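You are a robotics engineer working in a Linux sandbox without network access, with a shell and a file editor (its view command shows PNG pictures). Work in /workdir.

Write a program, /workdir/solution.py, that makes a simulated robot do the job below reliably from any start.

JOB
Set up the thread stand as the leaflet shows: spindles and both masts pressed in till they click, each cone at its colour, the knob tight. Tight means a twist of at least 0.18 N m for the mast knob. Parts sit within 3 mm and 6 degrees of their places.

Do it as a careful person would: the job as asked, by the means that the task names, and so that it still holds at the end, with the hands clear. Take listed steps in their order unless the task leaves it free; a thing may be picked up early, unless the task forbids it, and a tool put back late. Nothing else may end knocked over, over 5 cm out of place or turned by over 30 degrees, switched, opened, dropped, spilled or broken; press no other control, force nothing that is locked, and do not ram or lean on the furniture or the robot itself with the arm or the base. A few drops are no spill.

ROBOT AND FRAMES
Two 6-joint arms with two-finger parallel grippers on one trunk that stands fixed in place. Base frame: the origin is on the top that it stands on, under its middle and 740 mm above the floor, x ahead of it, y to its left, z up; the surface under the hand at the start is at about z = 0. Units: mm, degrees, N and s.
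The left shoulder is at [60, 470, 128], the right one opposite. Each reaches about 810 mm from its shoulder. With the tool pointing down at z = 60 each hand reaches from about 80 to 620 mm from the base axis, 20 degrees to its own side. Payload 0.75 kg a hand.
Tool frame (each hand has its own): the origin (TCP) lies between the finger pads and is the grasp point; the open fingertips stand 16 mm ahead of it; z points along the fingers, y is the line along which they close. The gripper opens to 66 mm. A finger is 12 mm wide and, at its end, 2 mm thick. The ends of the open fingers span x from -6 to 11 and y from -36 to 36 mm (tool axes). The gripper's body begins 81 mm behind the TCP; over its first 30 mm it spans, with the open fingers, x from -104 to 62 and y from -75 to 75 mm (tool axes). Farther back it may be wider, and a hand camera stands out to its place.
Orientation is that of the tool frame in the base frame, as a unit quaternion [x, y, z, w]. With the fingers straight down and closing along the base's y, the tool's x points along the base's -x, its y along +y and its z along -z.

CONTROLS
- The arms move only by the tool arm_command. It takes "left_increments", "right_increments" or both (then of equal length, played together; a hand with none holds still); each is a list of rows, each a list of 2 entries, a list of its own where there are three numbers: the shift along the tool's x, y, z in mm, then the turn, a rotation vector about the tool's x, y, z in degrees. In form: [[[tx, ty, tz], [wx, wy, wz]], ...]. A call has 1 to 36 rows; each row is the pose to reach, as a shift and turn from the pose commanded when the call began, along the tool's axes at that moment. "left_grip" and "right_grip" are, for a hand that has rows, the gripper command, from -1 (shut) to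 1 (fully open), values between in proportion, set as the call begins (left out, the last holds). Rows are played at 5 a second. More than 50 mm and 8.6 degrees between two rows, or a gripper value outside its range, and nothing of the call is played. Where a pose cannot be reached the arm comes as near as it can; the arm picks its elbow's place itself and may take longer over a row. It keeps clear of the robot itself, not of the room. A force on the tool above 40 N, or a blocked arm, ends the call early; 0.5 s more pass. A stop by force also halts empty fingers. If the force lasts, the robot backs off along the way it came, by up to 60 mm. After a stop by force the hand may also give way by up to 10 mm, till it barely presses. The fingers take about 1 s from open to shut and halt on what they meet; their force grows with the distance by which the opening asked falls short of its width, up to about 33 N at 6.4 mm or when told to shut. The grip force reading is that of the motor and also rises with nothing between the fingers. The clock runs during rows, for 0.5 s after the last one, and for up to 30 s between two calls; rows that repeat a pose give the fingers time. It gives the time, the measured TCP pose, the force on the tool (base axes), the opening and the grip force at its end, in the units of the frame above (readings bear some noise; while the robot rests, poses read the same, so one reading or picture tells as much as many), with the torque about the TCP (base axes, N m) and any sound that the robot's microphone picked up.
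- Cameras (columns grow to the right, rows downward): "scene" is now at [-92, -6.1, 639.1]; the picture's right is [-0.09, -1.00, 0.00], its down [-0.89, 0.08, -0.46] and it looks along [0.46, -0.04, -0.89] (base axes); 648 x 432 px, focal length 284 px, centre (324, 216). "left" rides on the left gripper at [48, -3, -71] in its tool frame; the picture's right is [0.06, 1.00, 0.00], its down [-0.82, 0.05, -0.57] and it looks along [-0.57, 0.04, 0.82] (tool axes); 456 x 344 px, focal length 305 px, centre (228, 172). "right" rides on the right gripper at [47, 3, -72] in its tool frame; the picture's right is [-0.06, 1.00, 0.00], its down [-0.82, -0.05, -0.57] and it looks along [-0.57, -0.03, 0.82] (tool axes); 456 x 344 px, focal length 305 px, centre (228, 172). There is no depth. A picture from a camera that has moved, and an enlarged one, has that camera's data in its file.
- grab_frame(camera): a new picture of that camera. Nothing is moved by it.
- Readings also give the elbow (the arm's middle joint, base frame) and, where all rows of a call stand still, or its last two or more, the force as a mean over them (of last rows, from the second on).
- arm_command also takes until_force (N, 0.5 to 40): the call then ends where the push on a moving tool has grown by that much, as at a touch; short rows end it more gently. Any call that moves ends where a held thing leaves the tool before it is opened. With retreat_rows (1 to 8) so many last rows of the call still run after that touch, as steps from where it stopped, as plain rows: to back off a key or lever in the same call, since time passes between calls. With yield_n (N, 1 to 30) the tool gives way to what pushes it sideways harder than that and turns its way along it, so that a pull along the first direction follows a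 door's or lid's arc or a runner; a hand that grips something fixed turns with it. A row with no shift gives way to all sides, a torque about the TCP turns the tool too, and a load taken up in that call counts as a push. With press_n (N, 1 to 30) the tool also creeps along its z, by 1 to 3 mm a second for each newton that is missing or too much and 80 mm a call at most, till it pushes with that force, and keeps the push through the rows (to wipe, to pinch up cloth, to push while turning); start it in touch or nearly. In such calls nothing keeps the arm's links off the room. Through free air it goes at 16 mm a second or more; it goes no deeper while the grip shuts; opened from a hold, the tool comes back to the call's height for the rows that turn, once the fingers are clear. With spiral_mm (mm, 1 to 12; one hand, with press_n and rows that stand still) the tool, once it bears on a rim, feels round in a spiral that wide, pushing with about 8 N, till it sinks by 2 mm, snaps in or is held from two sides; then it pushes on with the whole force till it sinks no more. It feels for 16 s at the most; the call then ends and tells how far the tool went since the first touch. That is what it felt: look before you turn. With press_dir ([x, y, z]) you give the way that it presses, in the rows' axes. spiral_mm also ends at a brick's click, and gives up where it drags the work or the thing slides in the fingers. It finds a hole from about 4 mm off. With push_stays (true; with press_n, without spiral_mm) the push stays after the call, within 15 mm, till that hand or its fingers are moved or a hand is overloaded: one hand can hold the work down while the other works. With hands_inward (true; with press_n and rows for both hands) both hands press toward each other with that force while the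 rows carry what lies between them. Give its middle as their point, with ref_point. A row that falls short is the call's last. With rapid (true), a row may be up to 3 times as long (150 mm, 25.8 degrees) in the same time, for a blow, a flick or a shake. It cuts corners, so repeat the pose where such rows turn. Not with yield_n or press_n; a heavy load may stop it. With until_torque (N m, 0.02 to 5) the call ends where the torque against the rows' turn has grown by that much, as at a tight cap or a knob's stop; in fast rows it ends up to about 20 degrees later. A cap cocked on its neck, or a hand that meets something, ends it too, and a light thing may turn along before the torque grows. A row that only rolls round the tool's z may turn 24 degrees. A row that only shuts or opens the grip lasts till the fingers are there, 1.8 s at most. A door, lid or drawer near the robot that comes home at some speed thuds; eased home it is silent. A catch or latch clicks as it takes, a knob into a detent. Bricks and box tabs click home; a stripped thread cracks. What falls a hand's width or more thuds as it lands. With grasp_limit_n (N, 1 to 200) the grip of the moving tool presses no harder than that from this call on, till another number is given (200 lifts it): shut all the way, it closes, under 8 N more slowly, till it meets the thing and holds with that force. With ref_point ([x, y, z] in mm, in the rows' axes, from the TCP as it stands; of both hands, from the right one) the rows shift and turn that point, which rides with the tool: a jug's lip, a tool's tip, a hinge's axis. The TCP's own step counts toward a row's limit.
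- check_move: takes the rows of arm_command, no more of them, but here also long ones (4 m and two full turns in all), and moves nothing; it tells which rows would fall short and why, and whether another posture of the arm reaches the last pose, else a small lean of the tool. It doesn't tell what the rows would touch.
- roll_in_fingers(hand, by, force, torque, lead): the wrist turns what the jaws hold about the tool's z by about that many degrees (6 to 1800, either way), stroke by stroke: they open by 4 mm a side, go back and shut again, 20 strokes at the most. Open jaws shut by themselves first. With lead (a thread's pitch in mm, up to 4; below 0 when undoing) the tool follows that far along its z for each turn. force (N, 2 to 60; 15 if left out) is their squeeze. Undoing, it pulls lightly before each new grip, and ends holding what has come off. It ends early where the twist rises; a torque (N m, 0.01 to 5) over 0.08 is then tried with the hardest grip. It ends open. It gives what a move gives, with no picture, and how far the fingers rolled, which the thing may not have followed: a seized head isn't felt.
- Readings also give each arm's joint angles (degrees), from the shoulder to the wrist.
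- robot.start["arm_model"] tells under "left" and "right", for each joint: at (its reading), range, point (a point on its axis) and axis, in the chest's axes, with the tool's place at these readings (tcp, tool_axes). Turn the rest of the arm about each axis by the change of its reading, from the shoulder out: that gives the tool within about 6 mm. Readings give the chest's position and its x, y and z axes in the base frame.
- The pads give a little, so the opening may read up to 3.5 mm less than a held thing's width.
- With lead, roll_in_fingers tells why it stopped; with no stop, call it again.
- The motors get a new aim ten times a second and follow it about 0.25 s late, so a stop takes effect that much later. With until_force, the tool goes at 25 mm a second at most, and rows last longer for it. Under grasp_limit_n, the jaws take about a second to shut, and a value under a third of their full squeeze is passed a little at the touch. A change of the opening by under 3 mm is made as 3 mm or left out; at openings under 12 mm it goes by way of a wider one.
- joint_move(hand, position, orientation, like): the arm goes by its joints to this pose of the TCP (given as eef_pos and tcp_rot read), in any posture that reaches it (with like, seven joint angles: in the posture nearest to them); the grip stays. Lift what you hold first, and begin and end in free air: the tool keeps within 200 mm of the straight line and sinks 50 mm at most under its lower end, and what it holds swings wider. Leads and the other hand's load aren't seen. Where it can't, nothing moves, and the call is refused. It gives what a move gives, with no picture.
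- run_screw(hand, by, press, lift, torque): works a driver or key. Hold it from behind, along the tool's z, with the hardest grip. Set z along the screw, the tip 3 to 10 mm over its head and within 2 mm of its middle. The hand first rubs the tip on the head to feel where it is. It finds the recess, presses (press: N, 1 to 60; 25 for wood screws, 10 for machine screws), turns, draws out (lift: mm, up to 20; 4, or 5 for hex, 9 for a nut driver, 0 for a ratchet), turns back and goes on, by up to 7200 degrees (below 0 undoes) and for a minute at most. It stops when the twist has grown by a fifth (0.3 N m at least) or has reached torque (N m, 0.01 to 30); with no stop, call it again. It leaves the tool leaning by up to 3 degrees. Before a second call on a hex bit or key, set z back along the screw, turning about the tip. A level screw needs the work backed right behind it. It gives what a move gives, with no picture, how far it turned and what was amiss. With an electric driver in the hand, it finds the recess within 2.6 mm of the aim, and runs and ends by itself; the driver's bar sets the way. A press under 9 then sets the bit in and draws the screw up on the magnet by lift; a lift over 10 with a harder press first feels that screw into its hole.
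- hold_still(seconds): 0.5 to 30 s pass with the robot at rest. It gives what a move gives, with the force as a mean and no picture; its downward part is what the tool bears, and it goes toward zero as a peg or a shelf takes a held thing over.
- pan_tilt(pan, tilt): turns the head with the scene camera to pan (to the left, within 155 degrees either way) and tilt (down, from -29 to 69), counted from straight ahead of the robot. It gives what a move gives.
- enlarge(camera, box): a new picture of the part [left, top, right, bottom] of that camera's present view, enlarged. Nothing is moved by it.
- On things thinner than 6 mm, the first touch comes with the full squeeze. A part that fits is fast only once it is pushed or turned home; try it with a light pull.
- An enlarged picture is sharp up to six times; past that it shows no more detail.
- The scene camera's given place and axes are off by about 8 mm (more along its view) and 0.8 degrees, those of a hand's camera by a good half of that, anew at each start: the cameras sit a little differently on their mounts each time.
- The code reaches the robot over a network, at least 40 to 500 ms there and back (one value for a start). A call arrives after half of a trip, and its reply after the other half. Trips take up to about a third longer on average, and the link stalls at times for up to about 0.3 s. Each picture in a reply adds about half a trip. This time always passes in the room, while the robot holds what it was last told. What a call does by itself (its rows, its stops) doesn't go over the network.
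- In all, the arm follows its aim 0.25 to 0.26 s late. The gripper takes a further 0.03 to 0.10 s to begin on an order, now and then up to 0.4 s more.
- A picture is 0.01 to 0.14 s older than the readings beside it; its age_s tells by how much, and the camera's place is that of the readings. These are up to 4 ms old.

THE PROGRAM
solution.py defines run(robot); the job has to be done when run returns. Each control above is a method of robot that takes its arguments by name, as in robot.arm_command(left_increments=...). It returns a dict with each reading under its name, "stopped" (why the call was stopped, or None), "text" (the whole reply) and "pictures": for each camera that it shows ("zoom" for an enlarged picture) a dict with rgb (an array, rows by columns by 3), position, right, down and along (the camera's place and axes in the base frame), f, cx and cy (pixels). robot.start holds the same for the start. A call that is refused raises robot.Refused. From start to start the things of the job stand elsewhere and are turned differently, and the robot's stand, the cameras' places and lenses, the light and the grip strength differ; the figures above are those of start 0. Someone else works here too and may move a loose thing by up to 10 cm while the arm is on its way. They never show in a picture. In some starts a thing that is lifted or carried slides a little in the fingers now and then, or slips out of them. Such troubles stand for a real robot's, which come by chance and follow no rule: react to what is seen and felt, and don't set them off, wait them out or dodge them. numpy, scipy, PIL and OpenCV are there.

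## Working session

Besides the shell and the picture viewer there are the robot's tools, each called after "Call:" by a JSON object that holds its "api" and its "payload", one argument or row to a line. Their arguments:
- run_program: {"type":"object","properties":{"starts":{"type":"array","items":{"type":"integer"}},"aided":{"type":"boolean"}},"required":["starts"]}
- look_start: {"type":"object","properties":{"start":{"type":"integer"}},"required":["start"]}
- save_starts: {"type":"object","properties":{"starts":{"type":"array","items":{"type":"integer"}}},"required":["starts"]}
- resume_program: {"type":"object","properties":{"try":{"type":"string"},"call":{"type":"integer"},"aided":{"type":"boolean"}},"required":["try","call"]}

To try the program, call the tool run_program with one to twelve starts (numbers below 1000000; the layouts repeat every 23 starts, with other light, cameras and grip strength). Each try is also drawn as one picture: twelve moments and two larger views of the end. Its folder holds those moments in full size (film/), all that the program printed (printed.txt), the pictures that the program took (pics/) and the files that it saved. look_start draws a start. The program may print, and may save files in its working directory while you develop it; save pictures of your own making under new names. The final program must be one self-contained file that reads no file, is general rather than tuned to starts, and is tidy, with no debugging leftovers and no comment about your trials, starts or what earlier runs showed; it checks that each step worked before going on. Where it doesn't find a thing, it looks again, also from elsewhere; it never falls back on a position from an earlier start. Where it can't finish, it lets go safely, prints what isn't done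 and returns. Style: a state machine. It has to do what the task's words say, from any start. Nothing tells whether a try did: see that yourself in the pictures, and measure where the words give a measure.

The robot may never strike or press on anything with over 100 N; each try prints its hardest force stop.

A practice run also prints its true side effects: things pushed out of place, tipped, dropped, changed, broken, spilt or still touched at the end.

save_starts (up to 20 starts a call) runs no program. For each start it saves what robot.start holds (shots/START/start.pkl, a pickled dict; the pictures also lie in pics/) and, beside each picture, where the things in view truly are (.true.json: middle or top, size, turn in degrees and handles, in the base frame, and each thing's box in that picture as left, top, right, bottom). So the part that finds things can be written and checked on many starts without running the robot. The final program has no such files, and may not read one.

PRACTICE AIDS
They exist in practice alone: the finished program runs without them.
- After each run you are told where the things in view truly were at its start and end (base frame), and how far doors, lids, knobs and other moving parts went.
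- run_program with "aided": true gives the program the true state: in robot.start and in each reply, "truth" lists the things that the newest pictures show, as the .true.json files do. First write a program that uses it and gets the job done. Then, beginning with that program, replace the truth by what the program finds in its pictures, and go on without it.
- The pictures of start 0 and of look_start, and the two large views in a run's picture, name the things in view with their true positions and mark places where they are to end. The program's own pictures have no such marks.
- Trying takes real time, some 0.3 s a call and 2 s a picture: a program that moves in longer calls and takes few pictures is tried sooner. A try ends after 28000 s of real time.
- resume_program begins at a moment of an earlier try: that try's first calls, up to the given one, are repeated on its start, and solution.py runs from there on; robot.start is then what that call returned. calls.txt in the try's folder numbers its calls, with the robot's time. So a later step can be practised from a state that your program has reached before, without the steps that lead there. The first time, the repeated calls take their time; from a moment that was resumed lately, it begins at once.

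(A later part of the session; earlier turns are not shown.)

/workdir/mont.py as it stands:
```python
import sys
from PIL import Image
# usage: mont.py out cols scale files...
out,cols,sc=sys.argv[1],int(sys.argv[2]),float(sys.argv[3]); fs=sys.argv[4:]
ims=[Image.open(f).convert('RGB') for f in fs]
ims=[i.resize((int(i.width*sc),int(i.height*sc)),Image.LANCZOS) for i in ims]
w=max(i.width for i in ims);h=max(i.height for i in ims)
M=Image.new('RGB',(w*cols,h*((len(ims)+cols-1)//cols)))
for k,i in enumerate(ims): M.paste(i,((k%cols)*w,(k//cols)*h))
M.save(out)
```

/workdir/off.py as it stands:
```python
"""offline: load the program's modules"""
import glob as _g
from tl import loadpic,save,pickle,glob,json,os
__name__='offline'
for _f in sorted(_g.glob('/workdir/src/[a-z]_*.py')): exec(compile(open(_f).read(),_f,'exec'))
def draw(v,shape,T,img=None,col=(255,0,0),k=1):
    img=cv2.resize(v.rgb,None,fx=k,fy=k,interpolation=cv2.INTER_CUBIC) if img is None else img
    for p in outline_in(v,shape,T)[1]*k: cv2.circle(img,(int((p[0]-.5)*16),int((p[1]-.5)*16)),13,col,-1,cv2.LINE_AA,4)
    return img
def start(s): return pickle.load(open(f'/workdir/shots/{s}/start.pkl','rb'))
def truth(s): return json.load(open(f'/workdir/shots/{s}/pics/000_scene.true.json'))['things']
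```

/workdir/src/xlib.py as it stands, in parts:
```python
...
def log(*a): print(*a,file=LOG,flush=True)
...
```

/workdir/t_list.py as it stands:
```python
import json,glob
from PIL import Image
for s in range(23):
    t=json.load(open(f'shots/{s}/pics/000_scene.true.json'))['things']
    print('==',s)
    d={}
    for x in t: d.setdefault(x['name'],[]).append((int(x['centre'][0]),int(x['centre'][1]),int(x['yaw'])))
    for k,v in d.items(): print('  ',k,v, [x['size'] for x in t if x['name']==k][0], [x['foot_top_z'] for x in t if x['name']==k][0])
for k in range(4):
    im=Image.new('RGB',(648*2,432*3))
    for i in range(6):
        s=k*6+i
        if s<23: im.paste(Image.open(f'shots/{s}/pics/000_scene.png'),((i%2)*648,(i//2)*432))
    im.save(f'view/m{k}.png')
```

```bash
cd /workdir; cat t_cal2.py; cat solution.py | head -120; python3 t_list.py | cut -c1-330; ls runs runs/007_start0 runs/007_start0/pics | head -150
```

```text
from off import *
import off,time
def darkmask(v):
    m=cv2.GaussianBlur(v.rgb.max(-1),(0,0),1.5)<60
    n,l=cv2.connectedComponents(m.astype('u1')); keep=np.isin(l,[a for a in set(l[-1])|set(l[200:,0])|set(l[200:,-1]) if a])
    return cv2.dilate(keep.astype('u1'),np.ones((11,11)))>0
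C={};FV={}
for s,bp in((0,(294,-5,-90)),(23,(294,-5,-90)),(12,(323,-30,-85)),(3,(294,-5,-90))):
    am,lg=pickle.load(open(f'runs/006_start{s}/log.pkl','rb'))
    st={'pictures':{}}
    for h in HANDS:
        i=[k for k,l in enumerate(lg) if h in l[3]][0];st.update({k:v for k,v in lg[i-1][2].items() if k.startswith(h)});st['pictures'][h]={**lg[i][3][h],'rgb':np.zeros((4,4,3))}
    c=Calibration(st);c.base_has_moved(flat(bp[0],bp[1],bp[2]*DEG)@pose((0,3.5,0)));t=time.time()
    for h in HANDS:
        fs=sorted(glob.glob(f'runs/006_start{s}/pics/*_{h}.png'))
        for f in fs[1:]:
            v=View(loadpic(f),h);v.hidden=darkmask(v)
            g=swing_into_place(v,base_shape,c.base(),36,np.arange(-4,5,2)*DEG)
            fit=Fit([v],base_shape,g,spread(50,50,.2,.2));c.add(v,fit)
        p=loadpic(fs[0]);p['rgb']=np.max([loadpic(f)['rgb'] for f in fs],0);FV[s,h]=View(p,h)
    c.solve();C[s]=c;print(time.time()-t)
keys=list(FINGER)
nb={s:len(c.sightings) for s,c in C.items()}
extra=[(View(loadpic('runs/007_start0/pics/008_right.png'),'right'),0)]
def shp(w):
    def f(o):
        for side in(-1,1):
            outer,tip,front,back,inner=finger_corners(w,side);o.line(tip,outer,(1,0,1),DARK,20)
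            if w>20:o.line(front,back,(0,-side,0),DARK,8);o.line(back,inner,(0,-side,0),DARK,20)
    return f
for it in range(6):
    J=[];r=[]
    for v,w,key in [(v,66,k) for k,v in FV.items()]+[(v,w,(0,'right')) for v,w in extra]:
        c=C[key[0]];v.pose=c.mount(key[1]);P,uv,n,con=outline_in(v,shp(w),np.eye(4));offs,st=nearest_edges(v,uv,n,con,8)
        Jg=[]
        for k in keys:
            FINGER[k]+=.01;Jg.append(((outline_in(v,shp(w),np.eye(4))[1]-uv)*n).sum(1)/.01);FINGER[k]-=.01
        Jg=np.array(Jg).T
        ff=Fit.__new__(Fit);ff.pose=np.eye(4);Jp=ff.measure(v,shp(w),8)[:,:6]*[.7,.7,1.5,.003,.003,.003]
        J.append((Jg,Jp,offs,key))
    # geometry + per-camera mount slack
    ks=list(FV);A=[];b=[]
    for Jg,Jp,o,key in J:
        row=np.zeros((len(o),len(keys)+6*len(ks)));row[:,:len(keys)]=Jg*3;i=len(keys)+6*ks.index(key);row[:,i:i+6]=Jp;A.append(row);b.append(o)
    A=np.vstack(A);b=np.concatenate(b);z=np.linalg.solve(A.T@A+np.eye(A.shape[1]),A.T@b)
    for k,d in zip(keys,z*3):FINGER[k]=float(FINGER[k]+d)
print({k:round(a,2) for k,a in FINGER.items()},np.std(b-A@z));print(z[len(keys):].reshape(-1,6)*[.7,.7,1.5,.17,.17,.17])
for s,c in C.items():
    for h in HANDS:
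        v=FV[s,h];v.pose=c.reported_mount[h]
        g=swing_into_place(v,open_fingers_shape,np.eye(4),30,[0]);fit=Fit([v],open_fingers_shape,g,spread(8,8,.02,.02));c.add(v,fit,False);print(fit.quality)
    c.solve()
    for h in HANDS:print(s,h,c.offsets(h)/DEG,c.mount(h)[:3,3],c.x[c.MOUNT[h]][3:]/DEG)
    print(c.x[-3:]*[1,1,1/DEG])
pickle.dump({s:(c.x,c.reported_mount) for s,c in C.items()},open('cal2.pkl','wb'))
import numpy as np, pickle
from scipy.spatial.transform import Rotation as Rot
np.set_printoptions(precision=2,suppress=True,linewidth=160)
LOG=open('log.txt','w')
def log(*a): print(*a,file=LOG,flush=True)
def down(az,tilt=0.):
    """tool pointing down; az = direction the camera looks to (deg); tilt toward az"""
    R0=np.array([[-1,0,0],[0,1,0],[0,0,-1.]])
    return Rot.from_euler('z',az,degrees=True).as_matrix()@Rot.from_euler('y',-tilt,degrees=True).as_matrix()@R0
class X:
    def __init__(s,robot):
        s.robot=robot; s.r=robot.start; s.log=[]; s.cmd={h:s.meas(h) for h in('left','right')}
    def meas(s,h): return np.array(s.r[h+'_eef_pos'],float),Rot.from_quat(s.r[h+'_tcp_rot']).as_matrix()
    def call(s,name,**k):
        r=getattr(s.robot,name)(**k)
        if 'left_eef_pos' in r: s.r=r
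        s.log.append((name,k,{a:b for a,b in r.items() if a!='pictures'},{c:{a:b for a,b in p.items() if a!='rgb'} for c,p in r.get('pictures',{}).items()},dict(s.cmd)))
        return r
    def rows(s,h,way,step=35,ang=7):
        p0,R0=s.cmd[h]; out=[]; pa,Ra=p0,R0
        for pb,Rb in way:
            pb=np.array(pb,float); rv=Rot.from_matrix(Ra.T@Rb).as_rotvec()
            n=int(max(1,np.ceil(np.linalg.norm(pb-pa)/step),np.ceil(np.degrees(np.linalg.norm(rv))/ang)))
            for i in range(1,n+1):
                p=pa+(pb-pa)*i/n; R=Ra@Rot.from_rotvec(rv*i/n).as_matrix()
                out.append([(R0.T@(p-p0)).tolist(),np.degrees(Rot.from_matrix(R0.T@R).as_rotvec()).tolist()])
            pa,Ra=pb,Rb
        return out,(pa,Ra)
    def go(s,h,*way,step=35,ang=7,hold=0,grip=None,**k):
        rows,end=s.rows(h,way,step,ang); rows+=[rows[-1]]*hold
        if grip is not None: k[h+'_grip']=grip
        s.cmd[h]=end
        r=s.call('arm_command',**{h+'_increments':rows},**k)
        p,R=s.meas(h)
        log(h,'t',r['time'],'cmd',end[0],'err',p-end[0],np.degrees(Rot.from_matrix(R@end[1].T).as_rotvec()),'F',r[h+'_wrist_force'],'w',r[h+'_gripper_width'],r[h+'_gripper_force'],r['stopped'] or '')
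        ex=[l for l in r['text'].split('\n') if not l.startswith(('left_','right_','chest','head','time','left joints','right joints'))]
        if ex: log('   ',ex)
        return r
    def save(s): pickle.dump((s.robot.start['arm_model'] if 'arm_model' in s.robot.start else None,s.log),open('log.pkl','wb'))
SH={'left':np.array([60.,470,128]),'right':np.array([60.,-470,128])}
SG={'left':np.array([-1,1,1,-1,1,-1.]),'right':np.ones(6)}
def rz(a): c,s=np.cos(a),np.sin(a); return np.array([[c,-s,0],[s,c,0],[0,0,1]])
def ry(a): c,s=np.cos(a),np.sin(a); return np.array([[c,0,s],[0,1,0],[-s,0,c]])
def fk(h,q):
    R=rz(q[0])@ry(q[1]); p=SH[h]+R@[59.55,0,300]; R=R@ry(q[2]); p=p+R@[0,0,300.]
    R=R@rz(q[3])@ry(q[4])@rz(q[5]); return p+R[:,2]*199.73,R
def ik(h,p,R):
    w=np.array(p)-R[:,2]*199.73-SH[h]; q0=np.arctan2(w[1],w[0]); r=np.hypot(w[0],w[1]); d=np.hypot(r,w[2])
    L1=np.hypot(59.55,300); a=np.arctan2(59.55,300)
    if d>=L1+300-.01: return None
    q1=np.arctan2(r,w[2])-np.arccos((L1**2+d*d-300**2)/(2*L1*d))-a
    q2=np.pi-np.arccos((L1**2+300**2-d*d)/(2*L1*300))+a
    M=(rz(q0)@ry(q1+q2)).T@R
    return np.array([q0,q1,q2,np.arctan2(M[1,2],M[0,2]),np.arccos(M[2,2]),np.arctan2(M[2,1],-M[2,0])])
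def run(robot):
    x=X(robot); out=[]
    def jm(h,p,R):
        r=x.call('joint_move',hand=h,position=list(map(float,p)),orientation=Rot.from_matrix(R).as_quat().tolist()); x.cmd[h]=(np.array(p,float),R); log(r['text'])
    jm('left',[300,150,260],down(-20)); jm('right',[300,-200,260],down(20))
    for k,(pl,pr) in enumerate((([330,250,220],[330,-250,220]),([330,100,150],[400,-100,150]),([200,250,150],[150,-250,120]))):
        x.go('left',(pl,down(-40))); x.go('right',(pr,down(40)))
        q0={h:ik(h,*x.cmd[h]) for h in SH}; amp=np.radians([.6,2.2,1.4,.9,.9,.9])
        for s in [.5,1,.75,.5,.25,0,-.25,-.5,-.75,-1,-1,-.75,-.5,-.25,0,.25,.5,.75,1,1,1]:
            kw={}
            for h in SH:
                rows,end=x.rows(h,[fk(h,q0[h]+amp*s)],step=49,ang=8.5); kw[h+'_increments']=rows; x.cmd[h]=end
            x.call('arm_command',**kw)
            out.append((k,s,{h:(q0[h]+amp*s,ik(h,*x.meas(h)),x.r[h+'_wrist_force'],x.r[h+'_moment']) for h in SH}))
    pickle.dump(out,open('fr.pkl','wb'))
== 0
   thread stand base [(294, -5, -90)] [370.0, 97.0, 39.0] [0.0, 39.0]
   cone holder [(444, -402, 111), (156, -182, -148), (509, -138, 128), (261, -520, 113)] [48.0, 48.0, 32.0] [0.0, 32.0]
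   overlock cone [(271, 283, -175), (40, 164, -158), (347, 401, -19), (163, 339, -9)] [58.0, 58.0, 95.0] [0.0, 95.0]
   thread guide bar [(175, 41, 85)] [320.0, 24.0, 14.0] [0.0, 14.0]
   spindle [(370, -265, -100), (363, -302, -100), (356, -340, -100), (349, -377, -100)] [12.0, 12.0, 87.0] [15.0, 102.0]
   lower mast [(342, -416, -100)] [16.0, 16.0, 158.0] [4.0, 162.0]
   mast extension [(240, -306, -77)] [19.0, 19.0, 115.0] [0.0, 115.0]
== 1
   thread stand base [(430, 27, -5)] [370.0, 97.0, 39.0] [0.0, 39.0]
   cone holder [(549, -408, 143), (180, -302, 70), (323, -495, 118), (506, -292, 53)] [48.0, 48.0, 32.0] [0.0, 32.0]
   overlock cone [(242, 154, 76), (118, 193, 169), (389, 362, -151), (239, 420, 155)] [58.0, 58.0, 95.0] [0.0, 95.0]
   thread guide bar [(293, -71, 178)] [320.0, 24.0, 14.0] [0.0, 14.0]
   spindle [(389, -192, -89), (390, -230, -89), (390, -268, -89), (391, -306, -89)] [12.0, 12.0, 87.0] [15.0, 102.0]
   lower mast [(392, -346, -89)] [16.0, 16.0, 158.0] [4.0, 162.0]
   mast extension [(311, -284, -72)] [19.0, 19.0, 115.0] [0.0, 115.0]
== 2
   thread stand base [(343, 31, -91)] [370.0, 97.0, 39.0] [0.0, 39.0]
   cone holder [(392, -355, -105), (458, -460, 153), (484, 6, -91), (240, -169, 98)] [48.0, 48.0, 32.0] [0.0, 32.0]
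   overlock cone [(385, 315, -83), (291, 288, -74), (387, 406, 93), (297, 488, 175)] [58.0, 58.0, 95.0] [0.0, 95.0]
   thread guide bar [(170, 85, -59)] [320.0, 24.0, 14.0] [0.0, 14.0]
   spindle [(480, -203, -78), (488, -240, -78), (495, -277, -78), (503, -314, -78)] [12.0, 12.0, 87.0] [15.0, 102.0]
   lower mast [(511, -353, -78)] [16.0, 16.0, 158.0] [4.0, 162.0]
   mast extension [(309, -390, -106)] [19.0, 19.0, 115.0] [0.0, 115.0]
== 3
   thread stand base [(294, -5, -90)] [370.0, 97.0, 39.0] [0.0, 39.0]
   cone holder [(502, -167, -117), (11, -195, 80), (262, -267, 111), (274, -519, -41)] [48.0, 48.0, 32.0] [0.0, 32.0]
   overlock cone [(341, 274, -106), (98, 224, 128), (302, 418, -13), (65, 329, -64)] [58.0, 58.0, 95.0] [0.0, 95.0]
   thread guide bar [(107, 0, 97)] [320.0, 24.0, 14.0] [0.0, 14.0]
   spindle [(361, -294, -70), (374, -329, -70), (387, -365, -70), (400, -401, -70)] [12.0, 12.0, 87.0] [15.0, 102.0]
   lower mast [(414, -438, -70)] [16.0, 16.0, 158.0] [4.0, 162.0]
   mast extension [(303, -424, -121)] [19.0, 19.0, 115.0] [0.0, 115.0]
== 4
   thread stand base [(367, 70, 93)] [370.0, 97.0, 39.0] [0.0, 39.0]
   cone holder [(82, -250, -122), (138, -54, -88), (488, -454, 68), (541, -251, 62)] [48.0, 48.0, 32.0] [0.0, 32.0]
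   overlock cone [(318, 311, -11), (171, 254, 131), (356, 428, 18), (203, 371, 53)] [58.0, 58.0, 95.0] [0.0, 95.0]
   thread guide bar [(237, -10, -89)] [320.0, 24.0, 14.0] [0.0, 14.0]
   spindle [(306, -164, -59), (326, -197, -59), (346, -229, -59), (365, -262, -59)] [12.0, 12.0, 87.0] [15.0, 102.0]
   lower mast [(386, -296, -59)] [16.0, 16.0, 158.0] [4.0, 162.0]
   mast extension [(243, -232, -53)] [19.0, 19.0, 115.0] [0.0, 115.0]
== 5
   thread stand base [(373, 34, -96)] [370.0, 97.0, 39.0] [0.0, 39.0]
   cone holder [(158, -109, 161), (186, -306, -32), (579, -158, -119), (161, -202, 148)] [48.0, 48.0, 32.0] [0.0, 32.0]
   overlock cone [(414, 300, 146), (203, 277, 85), (353, 442, 8), (184, 375, -147)] [58.0, 58.0, 95.0] [0.0, 95.0]
   thread guide bar [(156, 81, -122)] [320.0, 24.0, 14.0] [0.0, 14.0]
   spindle [(393, -229, -87), (395, -267, -87), (397, -305, -87), (399, -343, -87)] [12.0, 12.0, 87.0] [15.0, 102.0]
   lower mast [(401, -383, -87)] [16.0, 16.0, 158.0] [4.0, 162.0]
   mast extension [(334, -301, -53)] [19.0, 19.0, 115.0] [0.0, 115.0]
== 6
   thread stand base [(306, 46, -84)] [370.0, 97.0, 39.0] [0.0, 39.0]
   cone holder [(509, -382, 14), (290, -214, 61), (425, -7, -89), (209, -314, -70)] [48.0, 48.0, 32.0] [0.0, 32.0]
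   overlock cone [(421, 300, -96), (295, 314, -78), (427, 388, -13), (341, 496, -160)] [58.0, 58.0, 95.0] [0.0, 95.0]
   thread guide bar [(151, 111, -78)] [320.0, 24.0, 14.0] [0.0, 14.0]
   spindle [(426, -130, -61), (445, -164, -61), (463, -197, -61), (481, -230, -61)] [12.0, 12.0, 87.0] [15.0, 102.0]
   lower mast [(501, -265, -61)] [16.0, 16.0, 158.0] [4.0, 162.0]
   mast extension [(386, -356, -119)] [19.0, 19.0, 115.0] [0.0, 115.0]
== 7
   thread stand base [(522, -22, -11)] [370.0, 97.0, 39.0] [0.0, 39.0]
   cone holder [(547, -221, 141), (146, -122, 164), (137, 0, -39), (283, -173, 109)] [48.0, 48.0, 32.0] [0.0, 32.0]
   overlock cone [(357, 182, -120), (242, 272, 4), (319, 394, -53), (300, 494, 2)] [58.0, 58.0, 95.0] [0.0, 95.0]
   thread guide bar [(269, 42, -93)] [320.0, 24.0, 14.0] [0.0, 14.0]
   spindle [(419, -210, -91), (418, -248, -91), (418, -286, -91), (417, -324, -91)] [12.0, 12.0, 87.0] [15.0, 102.0]
   lower mast [(416, -364, -91)] [16.0, 16.0, 158.0] [4.0, 162.0]
   mast extension [(292, -346, -112)] [19.0, 19.0, 115.0] [0.0, 115.0]
== 8
   thread stand base [(334, 42, -92)] [370.0, 97.0, 39.0] [0.0, 39.0]
   cone holder [(214, -410, 47), (554, -193, -17), (465, -7, 113), (163, -306, -17)] [48.0, 48.0, 32.0] [0.0, 32.0]
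   overlock cone [(432, 299, -99), (248, 281, 104), (379, 465, 37), (233, 486, 21)] [58.0, 58.0, 95.0] [0.0, 95.0]
   thread guide bar [(194, 29, 107)] [320.0, 24.0, 14.0] [0.0, 14.0]
   spindle [(401, -258, -89), (402, -296, -89), (403, -334, -89), (403, -372, -89)] [12.0, 12.0, 87.0] [15.0, 102.0]
   lower mast [(404, -412, -89)] [16.0, 16.0, 158.0] [4.0, 162.0]
   mast extension [(335, -352, -71)] [19.0, 19.0, 115.0] [0.0, 115.0]
== 9
   thread stand base [(425, -77, 156)] [370.0, 97.0, 39.0] [0.0, 39.0]
   cone holder [(30, -221, -129), (211, -281, 49), (121, 13, -20), (110, -294, 22)] [48.0, 48.0, 32.0] [0.0, 32.0]
   overlock cone [(327, 184, -107), (182, 206, -95), (337, 341, -122), (230, 326, 57)] [58.0, 58.0, 95.0] [0.0, 95.0]
   thread guide bar [(196, -1, -92)] [320.0, 24.0, 14.0] [0.0, 14.0]
   spindle [(444, -273, -116), (428, -307, -116), (411, -342, -116), (395, -376, -116)] [12.0, 12.0, 87.0] [15.0, 102.0]
   lower mast [(377, -412, -116)] [16.0, 16.0, 158.0] [4.0, 162.0]
   mast extension [(214, -386, -70)] [19.0, 19.0, 115.0] [0.0, 115.0]
== 10
   thread stand base [(319, 30, -88)] [370.0, 97.0, 39.0] [0.0, 39.0]
   cone holder [(573, -75, -138), (310, -393, 117), (490, -12, 71), (311, -210, -103)] [48.0, 48.0, 32.0] [0.0, 32.0]
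   overlock cone [(408, 299, -112), (201, 227, -170), (467, 405, 171), (260, 486, 119)] [58.0, 58.0, 95.0] [0.0, 95.0]
   thread guide bar [(174, -23, -75)] [320.0, 24.0, 14.0] [0.0, 14.0]
   spindle [(447, -203, -107), (436, -239, -107), (425, -275, -107), (415, -312, -107)] [12.0, 12.0, 87.0] [15.0, 102.0]
   lower mast [(403, -350, -107)] [16.0, 16.0, 158.0] [4.0, 162.0]
   mast extension [(259, -281, -77)] [19.0, 19.0, 115.0] [0.0, 115.0]
== 11
   thread stand base [(331, 21, -89)] [370.0, 97.0, 39.0] [0.0, 39.0]
   cone holder [(468, -108, 80), (178, -223, 110), (265, -229, 80), (97, -50, -4)] [48.0, 48.0, 32.0] [0.0, 32.0]
   overlock cone [(381, 348, -115), (151, 295, -175), (445, 472, -92), (218, 414, 110)] [58.0, 58.0, 95.0] [0.0, 95.0]
   thread guide bar [(234, 30, -86)] [320.0, 24.0, 14.0] [0.0, 14.0]
   spindle [(473, -232, -64), (489, -266, -64), (506, -300, -64), (522, -335, -64)] [12.0, 12.0, 87.0] [15.0, 102.0]
   lower mast [(539, -371, -64)] [16.0, 16.0, 158.0] [4.0, 162.0]
   mast extension [(260, -386, -52)] [19.0, 19.0, 115.0] [0.0, 115.0]
== 12
   thread stand base [(323, -30, -85)] [370.0, 97.0, 39.0] [0.0, 39.0]
   cone holder [(51, -118, 96), (549, -245, 82), (129, -298, -129), (215, -332, -87)] [48.0, 48.0, 32.0] [0.0, 32.0]
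   overlock cone [(339, 237, -58), (141, 203, -110), (237, 293, 43), (134, 305, 160)] [58.0, 58.0, 95.0] [0.0, 95.0]
   thread guide bar [(161, -36, 79)] [320.0, 24.0, 14.0] [0.0, 14.0]
   spindle [(336, -276, -83), (341, -313, -83), (345, -351, -83), (350, -389, -83)] [12.0, 12.0, 87.0] [15.0, 102.0]
   lower mast [(354, -429, -83)] [16.0, 16.0, 158.0] [4.0, 162.0]
   mast extension [(272, -312, -94)] [19.0, 19.0, 115.0] [0.0, 115.0]
== 13
   thread stand base [(361, 32, -95)] [370.0, 97.0, 39.0] [0.0, 39.0]
   cone holder [(174, -303, 44), (619, -217, -16), (586, -99, 124), (483, -118, 62)] [48.0, 48.0, 32.0] [0.0, 32.0]
   overlock cone [(450, 278, -105), (175, 300, 107), (416, 399, 158), (226, 466, 131)] [58.0, 58.0, 95.0] [0.0, 95.0]
   thread guide bar [(209, 13, 74)] [320.0, 24.0, 14.0] [0.0, 14.0]
   spindle [(406, -204, -92), (404, -242, -92), (403, -280, -92), (402, -318, -92)] [12.0, 12.0, 87.0] [15.0, 102.0]
   lower mast [(400, -358, -92)] [16.0, 16.0, 158.0] [4.0, 162.0]
   mast extension [(222, -232, -86)] [19.0, 19.0, 115.0] [0.0, 115.0]
== 14
   thread stand base [(434, -5, 174)] [370.0, 97.0, 39.0] [0.0, 39.0]
   cone holder [(84, -329, -56), (238, -264, -150), (48, -178, 87), (269, -145, 114)] [48.0, 48.0, 32.0] [0.0, 32.0]
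   overlock cone [(292, 140, -24), (280, 265, 12), (307, 393, -91), (114, 342, -97)] [58.0, 58.0, 95.0] [0.0, 95.0]
   thread guide bar [(188, -14, -91)] [320.0, 24.0, 14.0] [0.0, 14.0]
   spindle [(351, -187, -62), (368, -221, -62), (386, -254, -62), (403, -288, -62)] [12.0, 12.0, 87.0] [15.0, 102.0]
   lower mast [(422, -324, -62)] [16.0, 16.0, 158.0] [4.0, 162.0]
   mast extension [(331, -420, -78)] [19.0, 19.0, 115.0] [0.0, 115.0]
== 15
   thread stand base [(350, 52, -90)] [370.0, 97.0, 39.0] [0.0, 39.0]
   cone holder [(560, -91, -152), (331, -212, 44), (22, -218, 47), (315, -481, -147)] [48.0, 48.0, 32.0] [0.0, 32.0]
   overlock cone [(347, 336, -83), (191, 249, -32), (257, 348, -163), (238, 511, 124)] [58.0, 58.0, 95.0] [0.0, 95.0]
   thread guide bar [(149, 34, -66)] [320.0, 24.0, 14.0] [0.0, 14.0]
   spindle [(410, -197, -88), (412, -235, -88), (413, -273, -88), (415, -311, -88)] [12.0, 12.0, 87.0] [15.0, 102.0]
   lower mast [(416, -351, -88)] [16.0, 16.0, 158.0] [4.0, 162.0]
   mast extension [(359, -339, -57)] [19.0, 19.0, 115.0] [0.0, 115.0]
== 16
   thread stand base [(329, 25, -99)] [370.0, 97.0, 39.0] [0.0, 39.0]
   cone holder [(123, -28, 155), (524, -375, 86), (111, 76, 150), (462, -228, -84)] [48.0, 48.0, 32.0] [0.0, 32.0]
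   overlock cone [(309, 311, 180), (102, 177, 177), (402, 341, 86), (134, 278, -164)] [58.0, 58.0, 95.0] [0.0, 95.0]
   thread guide bar [(223, 19, -91)] [320.0, 24.0, 14.0] [0.0, 14.0]
   spindle [(350, -225, -94), (348, -263, -94), (345, -301, -94), (343, -338, -94)] [12.0, 12.0, 87.0] [15.0, 102.0]
   lower mast [(340, -378, -94)] [16.0, 16.0, 158.0] [4.0, 162.0]
   mast extension [(274, -252, -58)] [19.0, 19.0, 115.0] [0.0, 115.0]
== 17
   thread stand base [(340, 28, -88)] [370.0, 97.0, 39.0] [0.0, 39.0]
   cone holder [(84, -248, 55), (475, -333, -117), (486, -10, -83), (219, -406, -21)] [48.0, 48.0, 32.0] [0.0, 32.0]
   overlock cone [(404, 321, -75), (194, 303, 71), (299, 293, -79), (386, 447, -71)] [58.0, 58.0, 95.0] [0.0, 95.0]
   thread guide bar [(141, 89, -74)] [320.0, 24.0, 14.0] [0.0, 14.0]
   spindle [(387, -202, -92), (386, -240, -92), (385, -278, -92), (384, -316, -92)] [12.0, 12.0, 87.0] [15.0, 102.0]
   lower mast [(383, -356, -92)] [16.0, 16.0, 158.0] [4.0, 162.0]
   mast extension [(343, -409, -99)] [19.0, 19.0, 115.0] [0.0, 115.0]
== 18
   thread stand base [(527, 12, 177)] [370.0, 97.0, 39.0] [0.0, 39.0]
   cone holder [(529, -198, -85), (164, -302, 126), (524, -402, 131), (321, -410, -106)] [48.0, 48.0, 32.0] [0.0, 32.0]
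   overlock cone [(440, 313, -169), (293, 301, -55), (406, 417, 50), (287, 481, 96)] [58.0, 58.0, 95.0] [0.0, 95.0]
   thread guide bar [(320, -136, -178)] [320.0, 24.0, 14.0] [0.0, 14.0]
   spindle [(390, -229, -85), (393, -266, -85), (397, -304, -85), (400, -342, -85)] [12.0, 12.0, 87.0] [15.0, 102.0]
   lower mast [(404, -382, -85)] [16.0, 16.0, 158.0] [4.0, 162.0]
   mast extension [(326, -337, -63)] [19.0, 19.0, 115.0] [0.0, 115.0]
== 19
   thread stand base [(523, 18, 5)] [370.0, 97.0, 39.0] [0.0, 39.0]
   cone holder [(143, -228, -28), (532, -106, 24), (350, -147, 155), (354, -362, 91)] [48.0, 48.0, 32.0] [0.0, 32.0]
   overlock cone [(350, 232, -101), (240, 254, -72), (374, 398, 20), (202, 466, -111)] [58.0, 58.0, 95.0] [0.0, 95.0]
   thread guide bar [(181, 55, -122)] [320.0, 24.0, 14.0] [0.0, 14.0]
   spindle [(516, -189, -79), (523, -226, -79), (531, -263, -79), (538, -300, -79)] [12.0, 12.0, 87.0] [15.0, 102.0]
   lower mast [(546, -340, -79)] [16.0, 16.0, 158.0] [4.0, 162.0]
   mast extension [(443, -275, -87)] [19.0, 19.0, 115.0] [0.0, 115.0]
== 20
   thread stand base [(348, 42, -87)] [370.0, 97.0, 39.0] [0.0, 39.0]
   cone holder [(125, -71, 176), (103, -273, 153), (184, -159, 77), (512, -84, 157)] [48.0, 48.0, 32.0] [0.0, 32.0]
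   overlock cone [(326, 345, -165), (97, 269, -166), (355, 450, 91), (259, 480, 4)] [58.0, 58.0, 95.0] [0.0, 95.0]
   thread guide bar [(232, 60, -89)] [320.0, 24.0, 14.0] [0.0, 14.0]
   spindle [(398, -214, -55), (419, -245, -55), (441, -277, -55), (463, -308, -55)] [12.0, 12.0, 87.0] [15.0, 102.0]
   lower mast [(486, -341, -55)] [16.0, 16.0, 158.0] [4.0, 162.0]
   mast extension [(268, -294, -87)] [19.0, 19.0, 115.0] [0.0, 115.0]
== 21
   thread stand base [(337, 19, -95)] [370.0, 97.0, 39.0] [0.0, 39.0]
   cone holder [(541, -21, 67), (101, -99, -73), (463, 29, 75), (366, -344, -54)] [48.0, 48.0, 32.0] [0.0, 32.0]
   overlock cone [(413, 276, 179), (327, 301, 72), (403, 487, 56), (266, 491, 101)] [58.0, 58.0, 95.0] [0.0, 95.0]
   thread guide bar [(227, 33, -90)] [320.0, 24.0, 14.0] [0.0, 14.0]
   spindle [(584, -137, -122), (563, -169, -122), (543, -201, -122), (523, -234, -122)] [12.0, 12.0, 87.0] [15.0, 102.0]
   lower mast [(502, -268, -122)] [16.0, 16.0, 158.0] [4.0, 162.0]
   mast extension [(426, -248, -62)] [19.0, 19.0, 115.0] [0.0, 115.0]
== 22
   thread stand base [(357, 36, -96)] [370.0, 97.0, 39.0] [0.0, 39.0]
   cone holder [(481, -36, -12), (161, -330, -1), (161, -179, 166), (504, -339, -119)] [48.0, 48.0, 32.0] [0.0, 32.0]
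   overlock cone [(433, 313, -38), (168, 290, 119), (328, 300, 93), (187, 408, 140)] [58.0, 58.0, 95.0] [0.0, 95.0]
   thread guide bar [(228, 73, -100)] [320.0, 24.0, 14.0] [0.0, 14.0]
   spindle [(382, -229, -84), (386, -267, -84), (390, -305, -84), (395, -343, -84)] [12.0, 12.0, 87.0] [15.0, 102.0]
   lower mast [(399, -382, -84)] [16.0, 16.0, 158.0] [4.0, 162.0]
   mast extension [(248, -232, -116)] [19.0, 19.0, 115.0] [0.0, 115.0]
runs:
002_start1
004_start0
005_start0
006_start0
006_start12
006_start23
006_start3
007_start0
008_start0
008_start5

runs/007_start0:
calls.txt
film
film.png
log.pkl
log.txt
pics
printed.txt
solution.py

runs/007_start0/pics:
000_left.json
000_left.png
000_right.json
000_right.png
000_scene.json
000_scene.png
005_zoom.json
005_zoom.png
006_zoom.json
006_zoom.png
008_right.json
008_right.png
009_zoom.json
009_zoom.png
014_right.json
014_right.png
015_zoom.json
015_zoom.png
019_right.json
019_right.png
020_zoom.json
020_zoom.png
023_right.json
023_right.png
024_zoom.json
024_zoom.png
028_right.json
028_right.png
029_zoom.json
029_zoom.png
033_right.json
033_right.png
034_zoom.json
034_zoom.png
038_right.json
038_right.png
039_zoom.json
039_zoom.png
044_left.json
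044_left.png
045_zoom.json
045_zoom.png
```

View /workdir/start0/pics/000_scene.png

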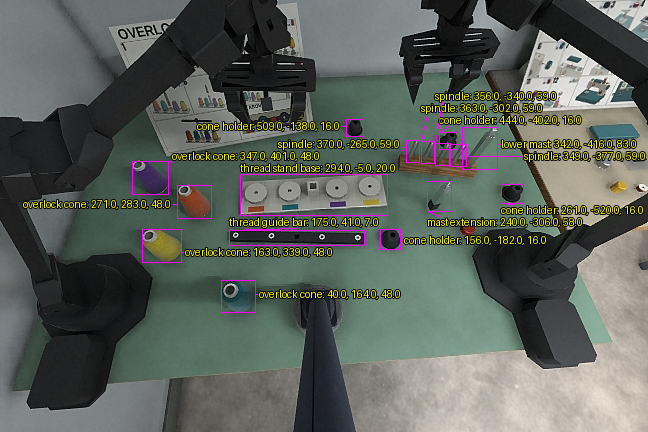

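```bash
cd /workdir; P=runs/007_start0/pics; python3 mont.py view/m1.png 3 0.75 $P/015_zoom.png $P/020_zoom.png $P/024_zoom.png $P/029_zoom.png $P/034_zoom.png $P/039_zoom.png $P/045_zoom.png $P/009_zoom.png $P/005_zoom.png; python3 -c "
from PIL import Image
import glob
for f in sorted(glob.glob('$P/*.png')): print(f, Image.open(f).size)"; cat runs/007_start0/solution.py | tail -40
```

```text
runs/007_start0/pics/000_left.png (456, 344)
runs/007_start0/pics/000_right.png (456, 344)
runs/007_start0/pics/000_scene.png (648, 432)
runs/007_start0/pics/005_zoom.png (456, 344)
runs/007_start0/pics/006_zoom.png (456, 344)
runs/007_start0/pics/008_right.png (456, 344)
runs/007_start0/pics/009_zoom.png (456, 344)
runs/007_start0/pics/014_right.png (456, 344)
runs/007_start0/pics/015_zoom.png (456, 344)
runs/007_start0/pics/019_right.png (456, 344)
runs/007_start0/pics/020_zoom.png (456, 344)
runs/007_start0/pics/023_right.png (456, 344)
runs/007_start0/pics/024_zoom.png (456, 344)
runs/007_start0/pics/028_right.png (456, 344)
runs/007_start0/pics/029_zoom.png (456, 344)
runs/007_start0/pics/033_right.png (456, 344)
runs/007_start0/pics/034_zoom.png (456, 344)
runs/007_start0/pics/038_right.png (456, 344)
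runs/007_start0/pics/039_zoom.png (456, 344)
runs/007_start0/pics/044_left.png (456, 344)
runs/007_start0/pics/045_zoom.png (456, 344)
def fk(h,q):
    R=rz(q[0])@ry(q[1]); p=SH[h]+R@[59.55,0,300]; R=R@ry(q[2]); p=p+R@[0,0,300.]
    R=R@rz(q[3])@ry(q[4])@rz(q[5]); return p+R[:,2]*199.73,R
def ik(h,p,R):
    w=np.array(p)-R[:,2]*199.73-SH[h]; q0=np.arctan2(w[1],w[0]); r=np.hypot(w[0],w[1]); d=np.hypot(r,w[2])
    L1=np.hypot(59.55,300); a=np.arctan2(59.55,300)
    if d>=L1+300-.01: return None
    q1=np.arctan2(r,w[2])-np.arccos((L1**2+d*d-300**2)/(2*L1*d))-a
    q2=np.pi-np.arccos((L1**2+300**2-d*d)/(2*L1*300))+a
    M=(rz(q0)@ry(q1+q2)).T@R
    return np.array([q0,q1,q2,np.arctan2(M[1,2],M[0,2]),np.arccos(M[2,2]),np.arctan2(M[2,1],-M[2,0])])
def run(robot):
    x=X(robot); h='right'
    x.go('left',([330,440,300],down(-10)))
    x.go(h,([300,-150,260],down(45)))
    x.go(h,([285,-30,90],down(20)),hold=2)
    x.call('enlarge',camera=h,box=[76,20,380,249])
    x.call('enlarge',camera=h,box=[152,0,304,115])
    x.go(h,([285,-30,90],down(20)),hold=6,grip=-1)
    x.call('grab_frame',camera=h)
    x.call('enlarge',camera=h,box=[171,80,285,166])
    x.go(h,([285,-30,220],down(20)),hold=6,grip=1)
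    def look(t,az,z,box=[152,40,304,155]):
        R=down(az); l=R@[-np.sin(.4),0,np.cos(.4)]
        p=np.array(t,float)-l*(z+71-t[2])/-l[2]-R@[48,0,-71]
        p0=x.cmd[h][0]
        x.go(h,([p0[0],p0[1],220],x.cmd[h][1]),([p[0],p[1],220],R))
        x.go(h,(p,R),hold=2)
        x.call('grab_frame',camera=h)
        x.call('enlarge',camera=h,box=box)
    look([370,-265,102],80,135)
    look([342,-416,155],0,195)
    look([240,-306,105],0,150)
    look([156,-182,20],70,70,[114,0,342,172])
    look([168,-374,10],0,70)
    look([175,41,14],60,70)
    x.go(h,([175,20,200],down(60)),([330,-400,300],down(10)))
    h='left'
    look([271,283,80],-50,140,[114,0,342,172])
    x.save()
```

View /workdir/view/m1.png

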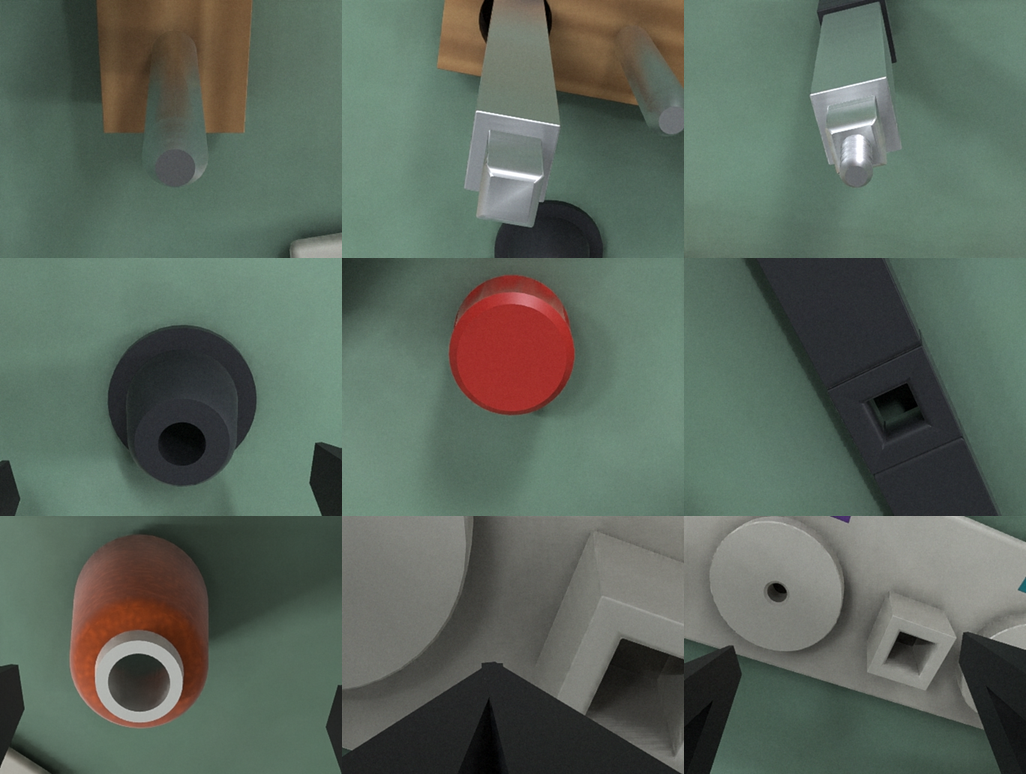

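```bash
cd /workdir; python3 - <<'E'
import pickle,numpy as np
am,lg=pickle.load(open('runs/007_start0/log.pkl','rb'))
r=lg[1][2]; print({k:v for k,v in r.items() if k!='text'}); print(r['text']); print(lg[2][3])
c=pickle.load(open('cal2.pkl','rb'))
print(repr(c[0][0].round(5).tolist()))
E
cat shots/0/pics/000_scene.true.json | python3 -c "
import json,sys
d=json.load(sys.stdin)
for t in d['things']: print(t)
print({k:v for k,v in d.items() if k!='things'})"
```

```text
{'stopped': None, 'time': 4.8, 'left_eef_pos': [331.7, 442.1, 297.0], 'left_tcp_rot': [0.086, 0.996, -0.008, -0.008], 'left_wrist_force': [2.9, -1.0, 1.3], 'left_moment': [-0.01, -0.04, 0.02], 'left_gripper_width': 66.0, 'left_gripper_force': 0.2, 'left_joint angles': [5.2, -14.4, 0.0, 92.3, 0.9, 103.1, -4.5], 'left_elbow': [43.1, 472.1, 433.2], 'right_eef_pos': [299.5, -153.1, 262.0], 'right_tcp_rot': [-0.378, 0.926, 0.001, 0.005], 'right_wrist_force': [-2.2, -2.5, -2.5], 'right_moment': [0.09, -0.06, -0.02], 'right_gripper_width': 66.0, 'right_gripper_force': 0.1, 'right_joint angles': [53.0, 7.5, 0.0, 74.0, -0.1, 97.9, 8.5], 'right_elbow': [119.0, -391.0, 418.2], "right joints allow a turn about the tool's z of": [160.0, -180.0], 'chest position': [0.1, 0.0, 128.2], 'chest axes': [[1.0, 0.0, 0.0], [0.0, 1.0, 0.0], [0.0, 0.0, 1.0]], 'head pan, tilt': [-5.1, 62.7]}
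time: 4.8
left_eef_pos: [331.7, 442.1, 297.0]
left_tcp_rot: [0.086, 0.996, -0.008, -0.008]
left_wrist_force: [2.9, -1.0, 1.3]
left_moment: [-0.01, -0.04, 0.02]
left_gripper_width: 66.0
left_gripper_force: 0.2
left_joint angles: [5.2, -14.4, 0.0, 92.3, 0.9, 103.1, -4.5]
left_elbow: [43.1, 472.1, 433.2]
right_eef_pos: [299.5, -153.1, 262.0]
right_tcp_rot: [-0.378, 0.926, 0.001, 0.005]
right_wrist_force: [-2.2, -2.5, -2.5]
right_moment: [0.09, -0.06, -0.02]
right_gripper_width: 66.0
right_gripper_force: 0.1
right_joint angles: [53.0, 7.5, 0.0, 74.0, -0.1, 97.9, 8.5]
right_elbow: [119.0, -391.0, 418.2]
right joints allow a turn about the tool's z of: [160.0, -180.0]
chest position: [0.1, 0.0, 128.2]
chest axes: [[1.0, 0.0, 0.0], [0.0, 1.0, 0.0], [0.0, 0.0, 1.0]]
head pan, tilt: [-5.1, 62.7]
{}
[0.0, 0.0, 0.0, 0.0, 0.0, 0.0, -0.01992, 0.00175, 0.00325, 0.06295, 0.02699, -0.01935, -1.29013, 1.57094, 0.48743, -0.00176, -0.00339, -0.00586, 0.012, 0.00101, -0.00499, -0.02028, 0.01748, -0.03788, 1.54501, -3.70421, -3.99889, 0.00422, 0.0042, 0.00373, 293.36252, -3.44515, -1.56822]
{'name': 'thread stand base', 'centre': [294.0, -5.0, 20.0], 'size': [370.0, 97.0, 39.0], 'yaw': -90.0, 'tilt': 0, 'foot_top_z': [0.0, 39.0], 'box': [240, 174, 387, 215]}
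{'name': 'cone holder', 'centre': [444.0, -402.0, 16.0], 'size': [48.0, 48.0, 32.0], 'yaw': 111.0, 'tilt': 0, 'foot_top_z': [0.0, 32.0], 'box': [439, 132, 457, 149]}
{'name': 'overlock cone', 'centre': [271.0, 283.0, 48.0], 'size': [58.0, 58.0, 95.0], 'yaw': -175.0, 'tilt': 0, 'foot_top_z': [0.0, 95.0], 'box': [177, 185, 211, 218]}
{'name': 'cone holder', 'centre': [156.0, -182.0, 16.0], 'size': [48.0, 48.0, 32.0], 'yaw': -148.0, 'tilt': 0, 'foot_top_z': [0.0, 32.0], 'box': [380, 229, 400, 249]}
{'name': 'overlock cone', 'centre': [40.0, 164.0, 48.0], 'size': [58.0, 58.0, 95.0], 'yaw': -158.0, 'tilt': 0, 'foot_top_z': [0.0, 95.0], 'box': [221, 280, 255, 312]}
{'name': 'cone holder', 'centre': [509.0, -138.0, 16.0], 'size': [48.0, 48.0, 32.0], 'yaw': 128.0, 'tilt': 0, 'foot_top_z': [0.0, 32.0], 'box': [346, 119, 363, 136]}
{'name': 'overlock cone', 'centre': [347.0, 401.0, 48.0], 'size': [58.0, 58.0, 95.0], 'yaw': -19.0, 'tilt': 0, 'foot_top_z': [0.0, 95.0], 'box': [132, 161, 168, 194]}
{'name': 'cone holder', 'centre': [261.0, -520.0, 16.0], 'size': [48.0, 48.0, 32.0], 'yaw': 113.0, 'tilt': 0, 'foot_top_z': [0.0, 32.0], 'box': [501, 184, 523, 203]}
{'name': 'overlock cone', 'centre': [163.0, 339.0, 48.0], 'size': [58.0, 58.0, 95.0], 'yaw': -9.0, 'tilt': 0, 'foot_top_z': [0.0, 95.0], 'box': [142, 229, 181, 262]}
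{'name': 'thread guide bar', 'centre': [175.0, 41.0, 7.0], 'size': [320.0, 24.0, 14.0], 'yaw': 85.0, 'tilt': 0, 'foot_top_z': [0.0, 14.0], 'box': [229, 230, 364, 245]}
{'name': 'spindle', 'centre': [370.0, -265.0, 59.0], 'size': [12.0, 12.0, 87.0], 'yaw': -100.0, 'tilt': 0, 'foot_top_z': [15.0, 102.0], 'box': [406, 140, 419, 162]}
{'name': 'spindle', 'centre': [363.0, -302.0, 59.0], 'size': [12.0, 12.0, 87.0], 'yaw': -100.0, 'tilt': 0, 'foot_top_z': [15.0, 102.0], 'box': [421, 141, 434, 163]}
{'name': 'spindle', 'centre': [356.0, -340.0, 59.0], 'size': [12.0, 12.0, 87.0], 'yaw': -100.0, 'tilt': 0, 'foot_top_z': [15.0, 102.0], 'box': [435, 143, 450, 165]}
{'name': 'spindle', 'centre': [349.0, -377.0, 59.0], 'size': [12.0, 12.0, 87.0], 'yaw': -100.0, 'tilt': 0, 'foot_top_z': [15.0, 102.0], 'box': [449, 144, 466, 166]}
{'name': 'lower mast', 'centre': [342.0, -416.0, 83.0], 'size': [16.0, 16.0, 158.0], 'yaw': -100.0, 'tilt': 0, 'foot_top_z': [4.0, 162.0], 'box': [462, 127, 497, 169]}
{'name': 'mast extension', 'centre': [240.0, -306.0, 58.0], 'size': [19.0, 19.0, 115.0], 'yaw': -77.0, 'tilt': 0, 'foot_top_z': [0.0, 115.0], 'box': [427, 181, 451, 211]}
{'time_s': 0.0}
```

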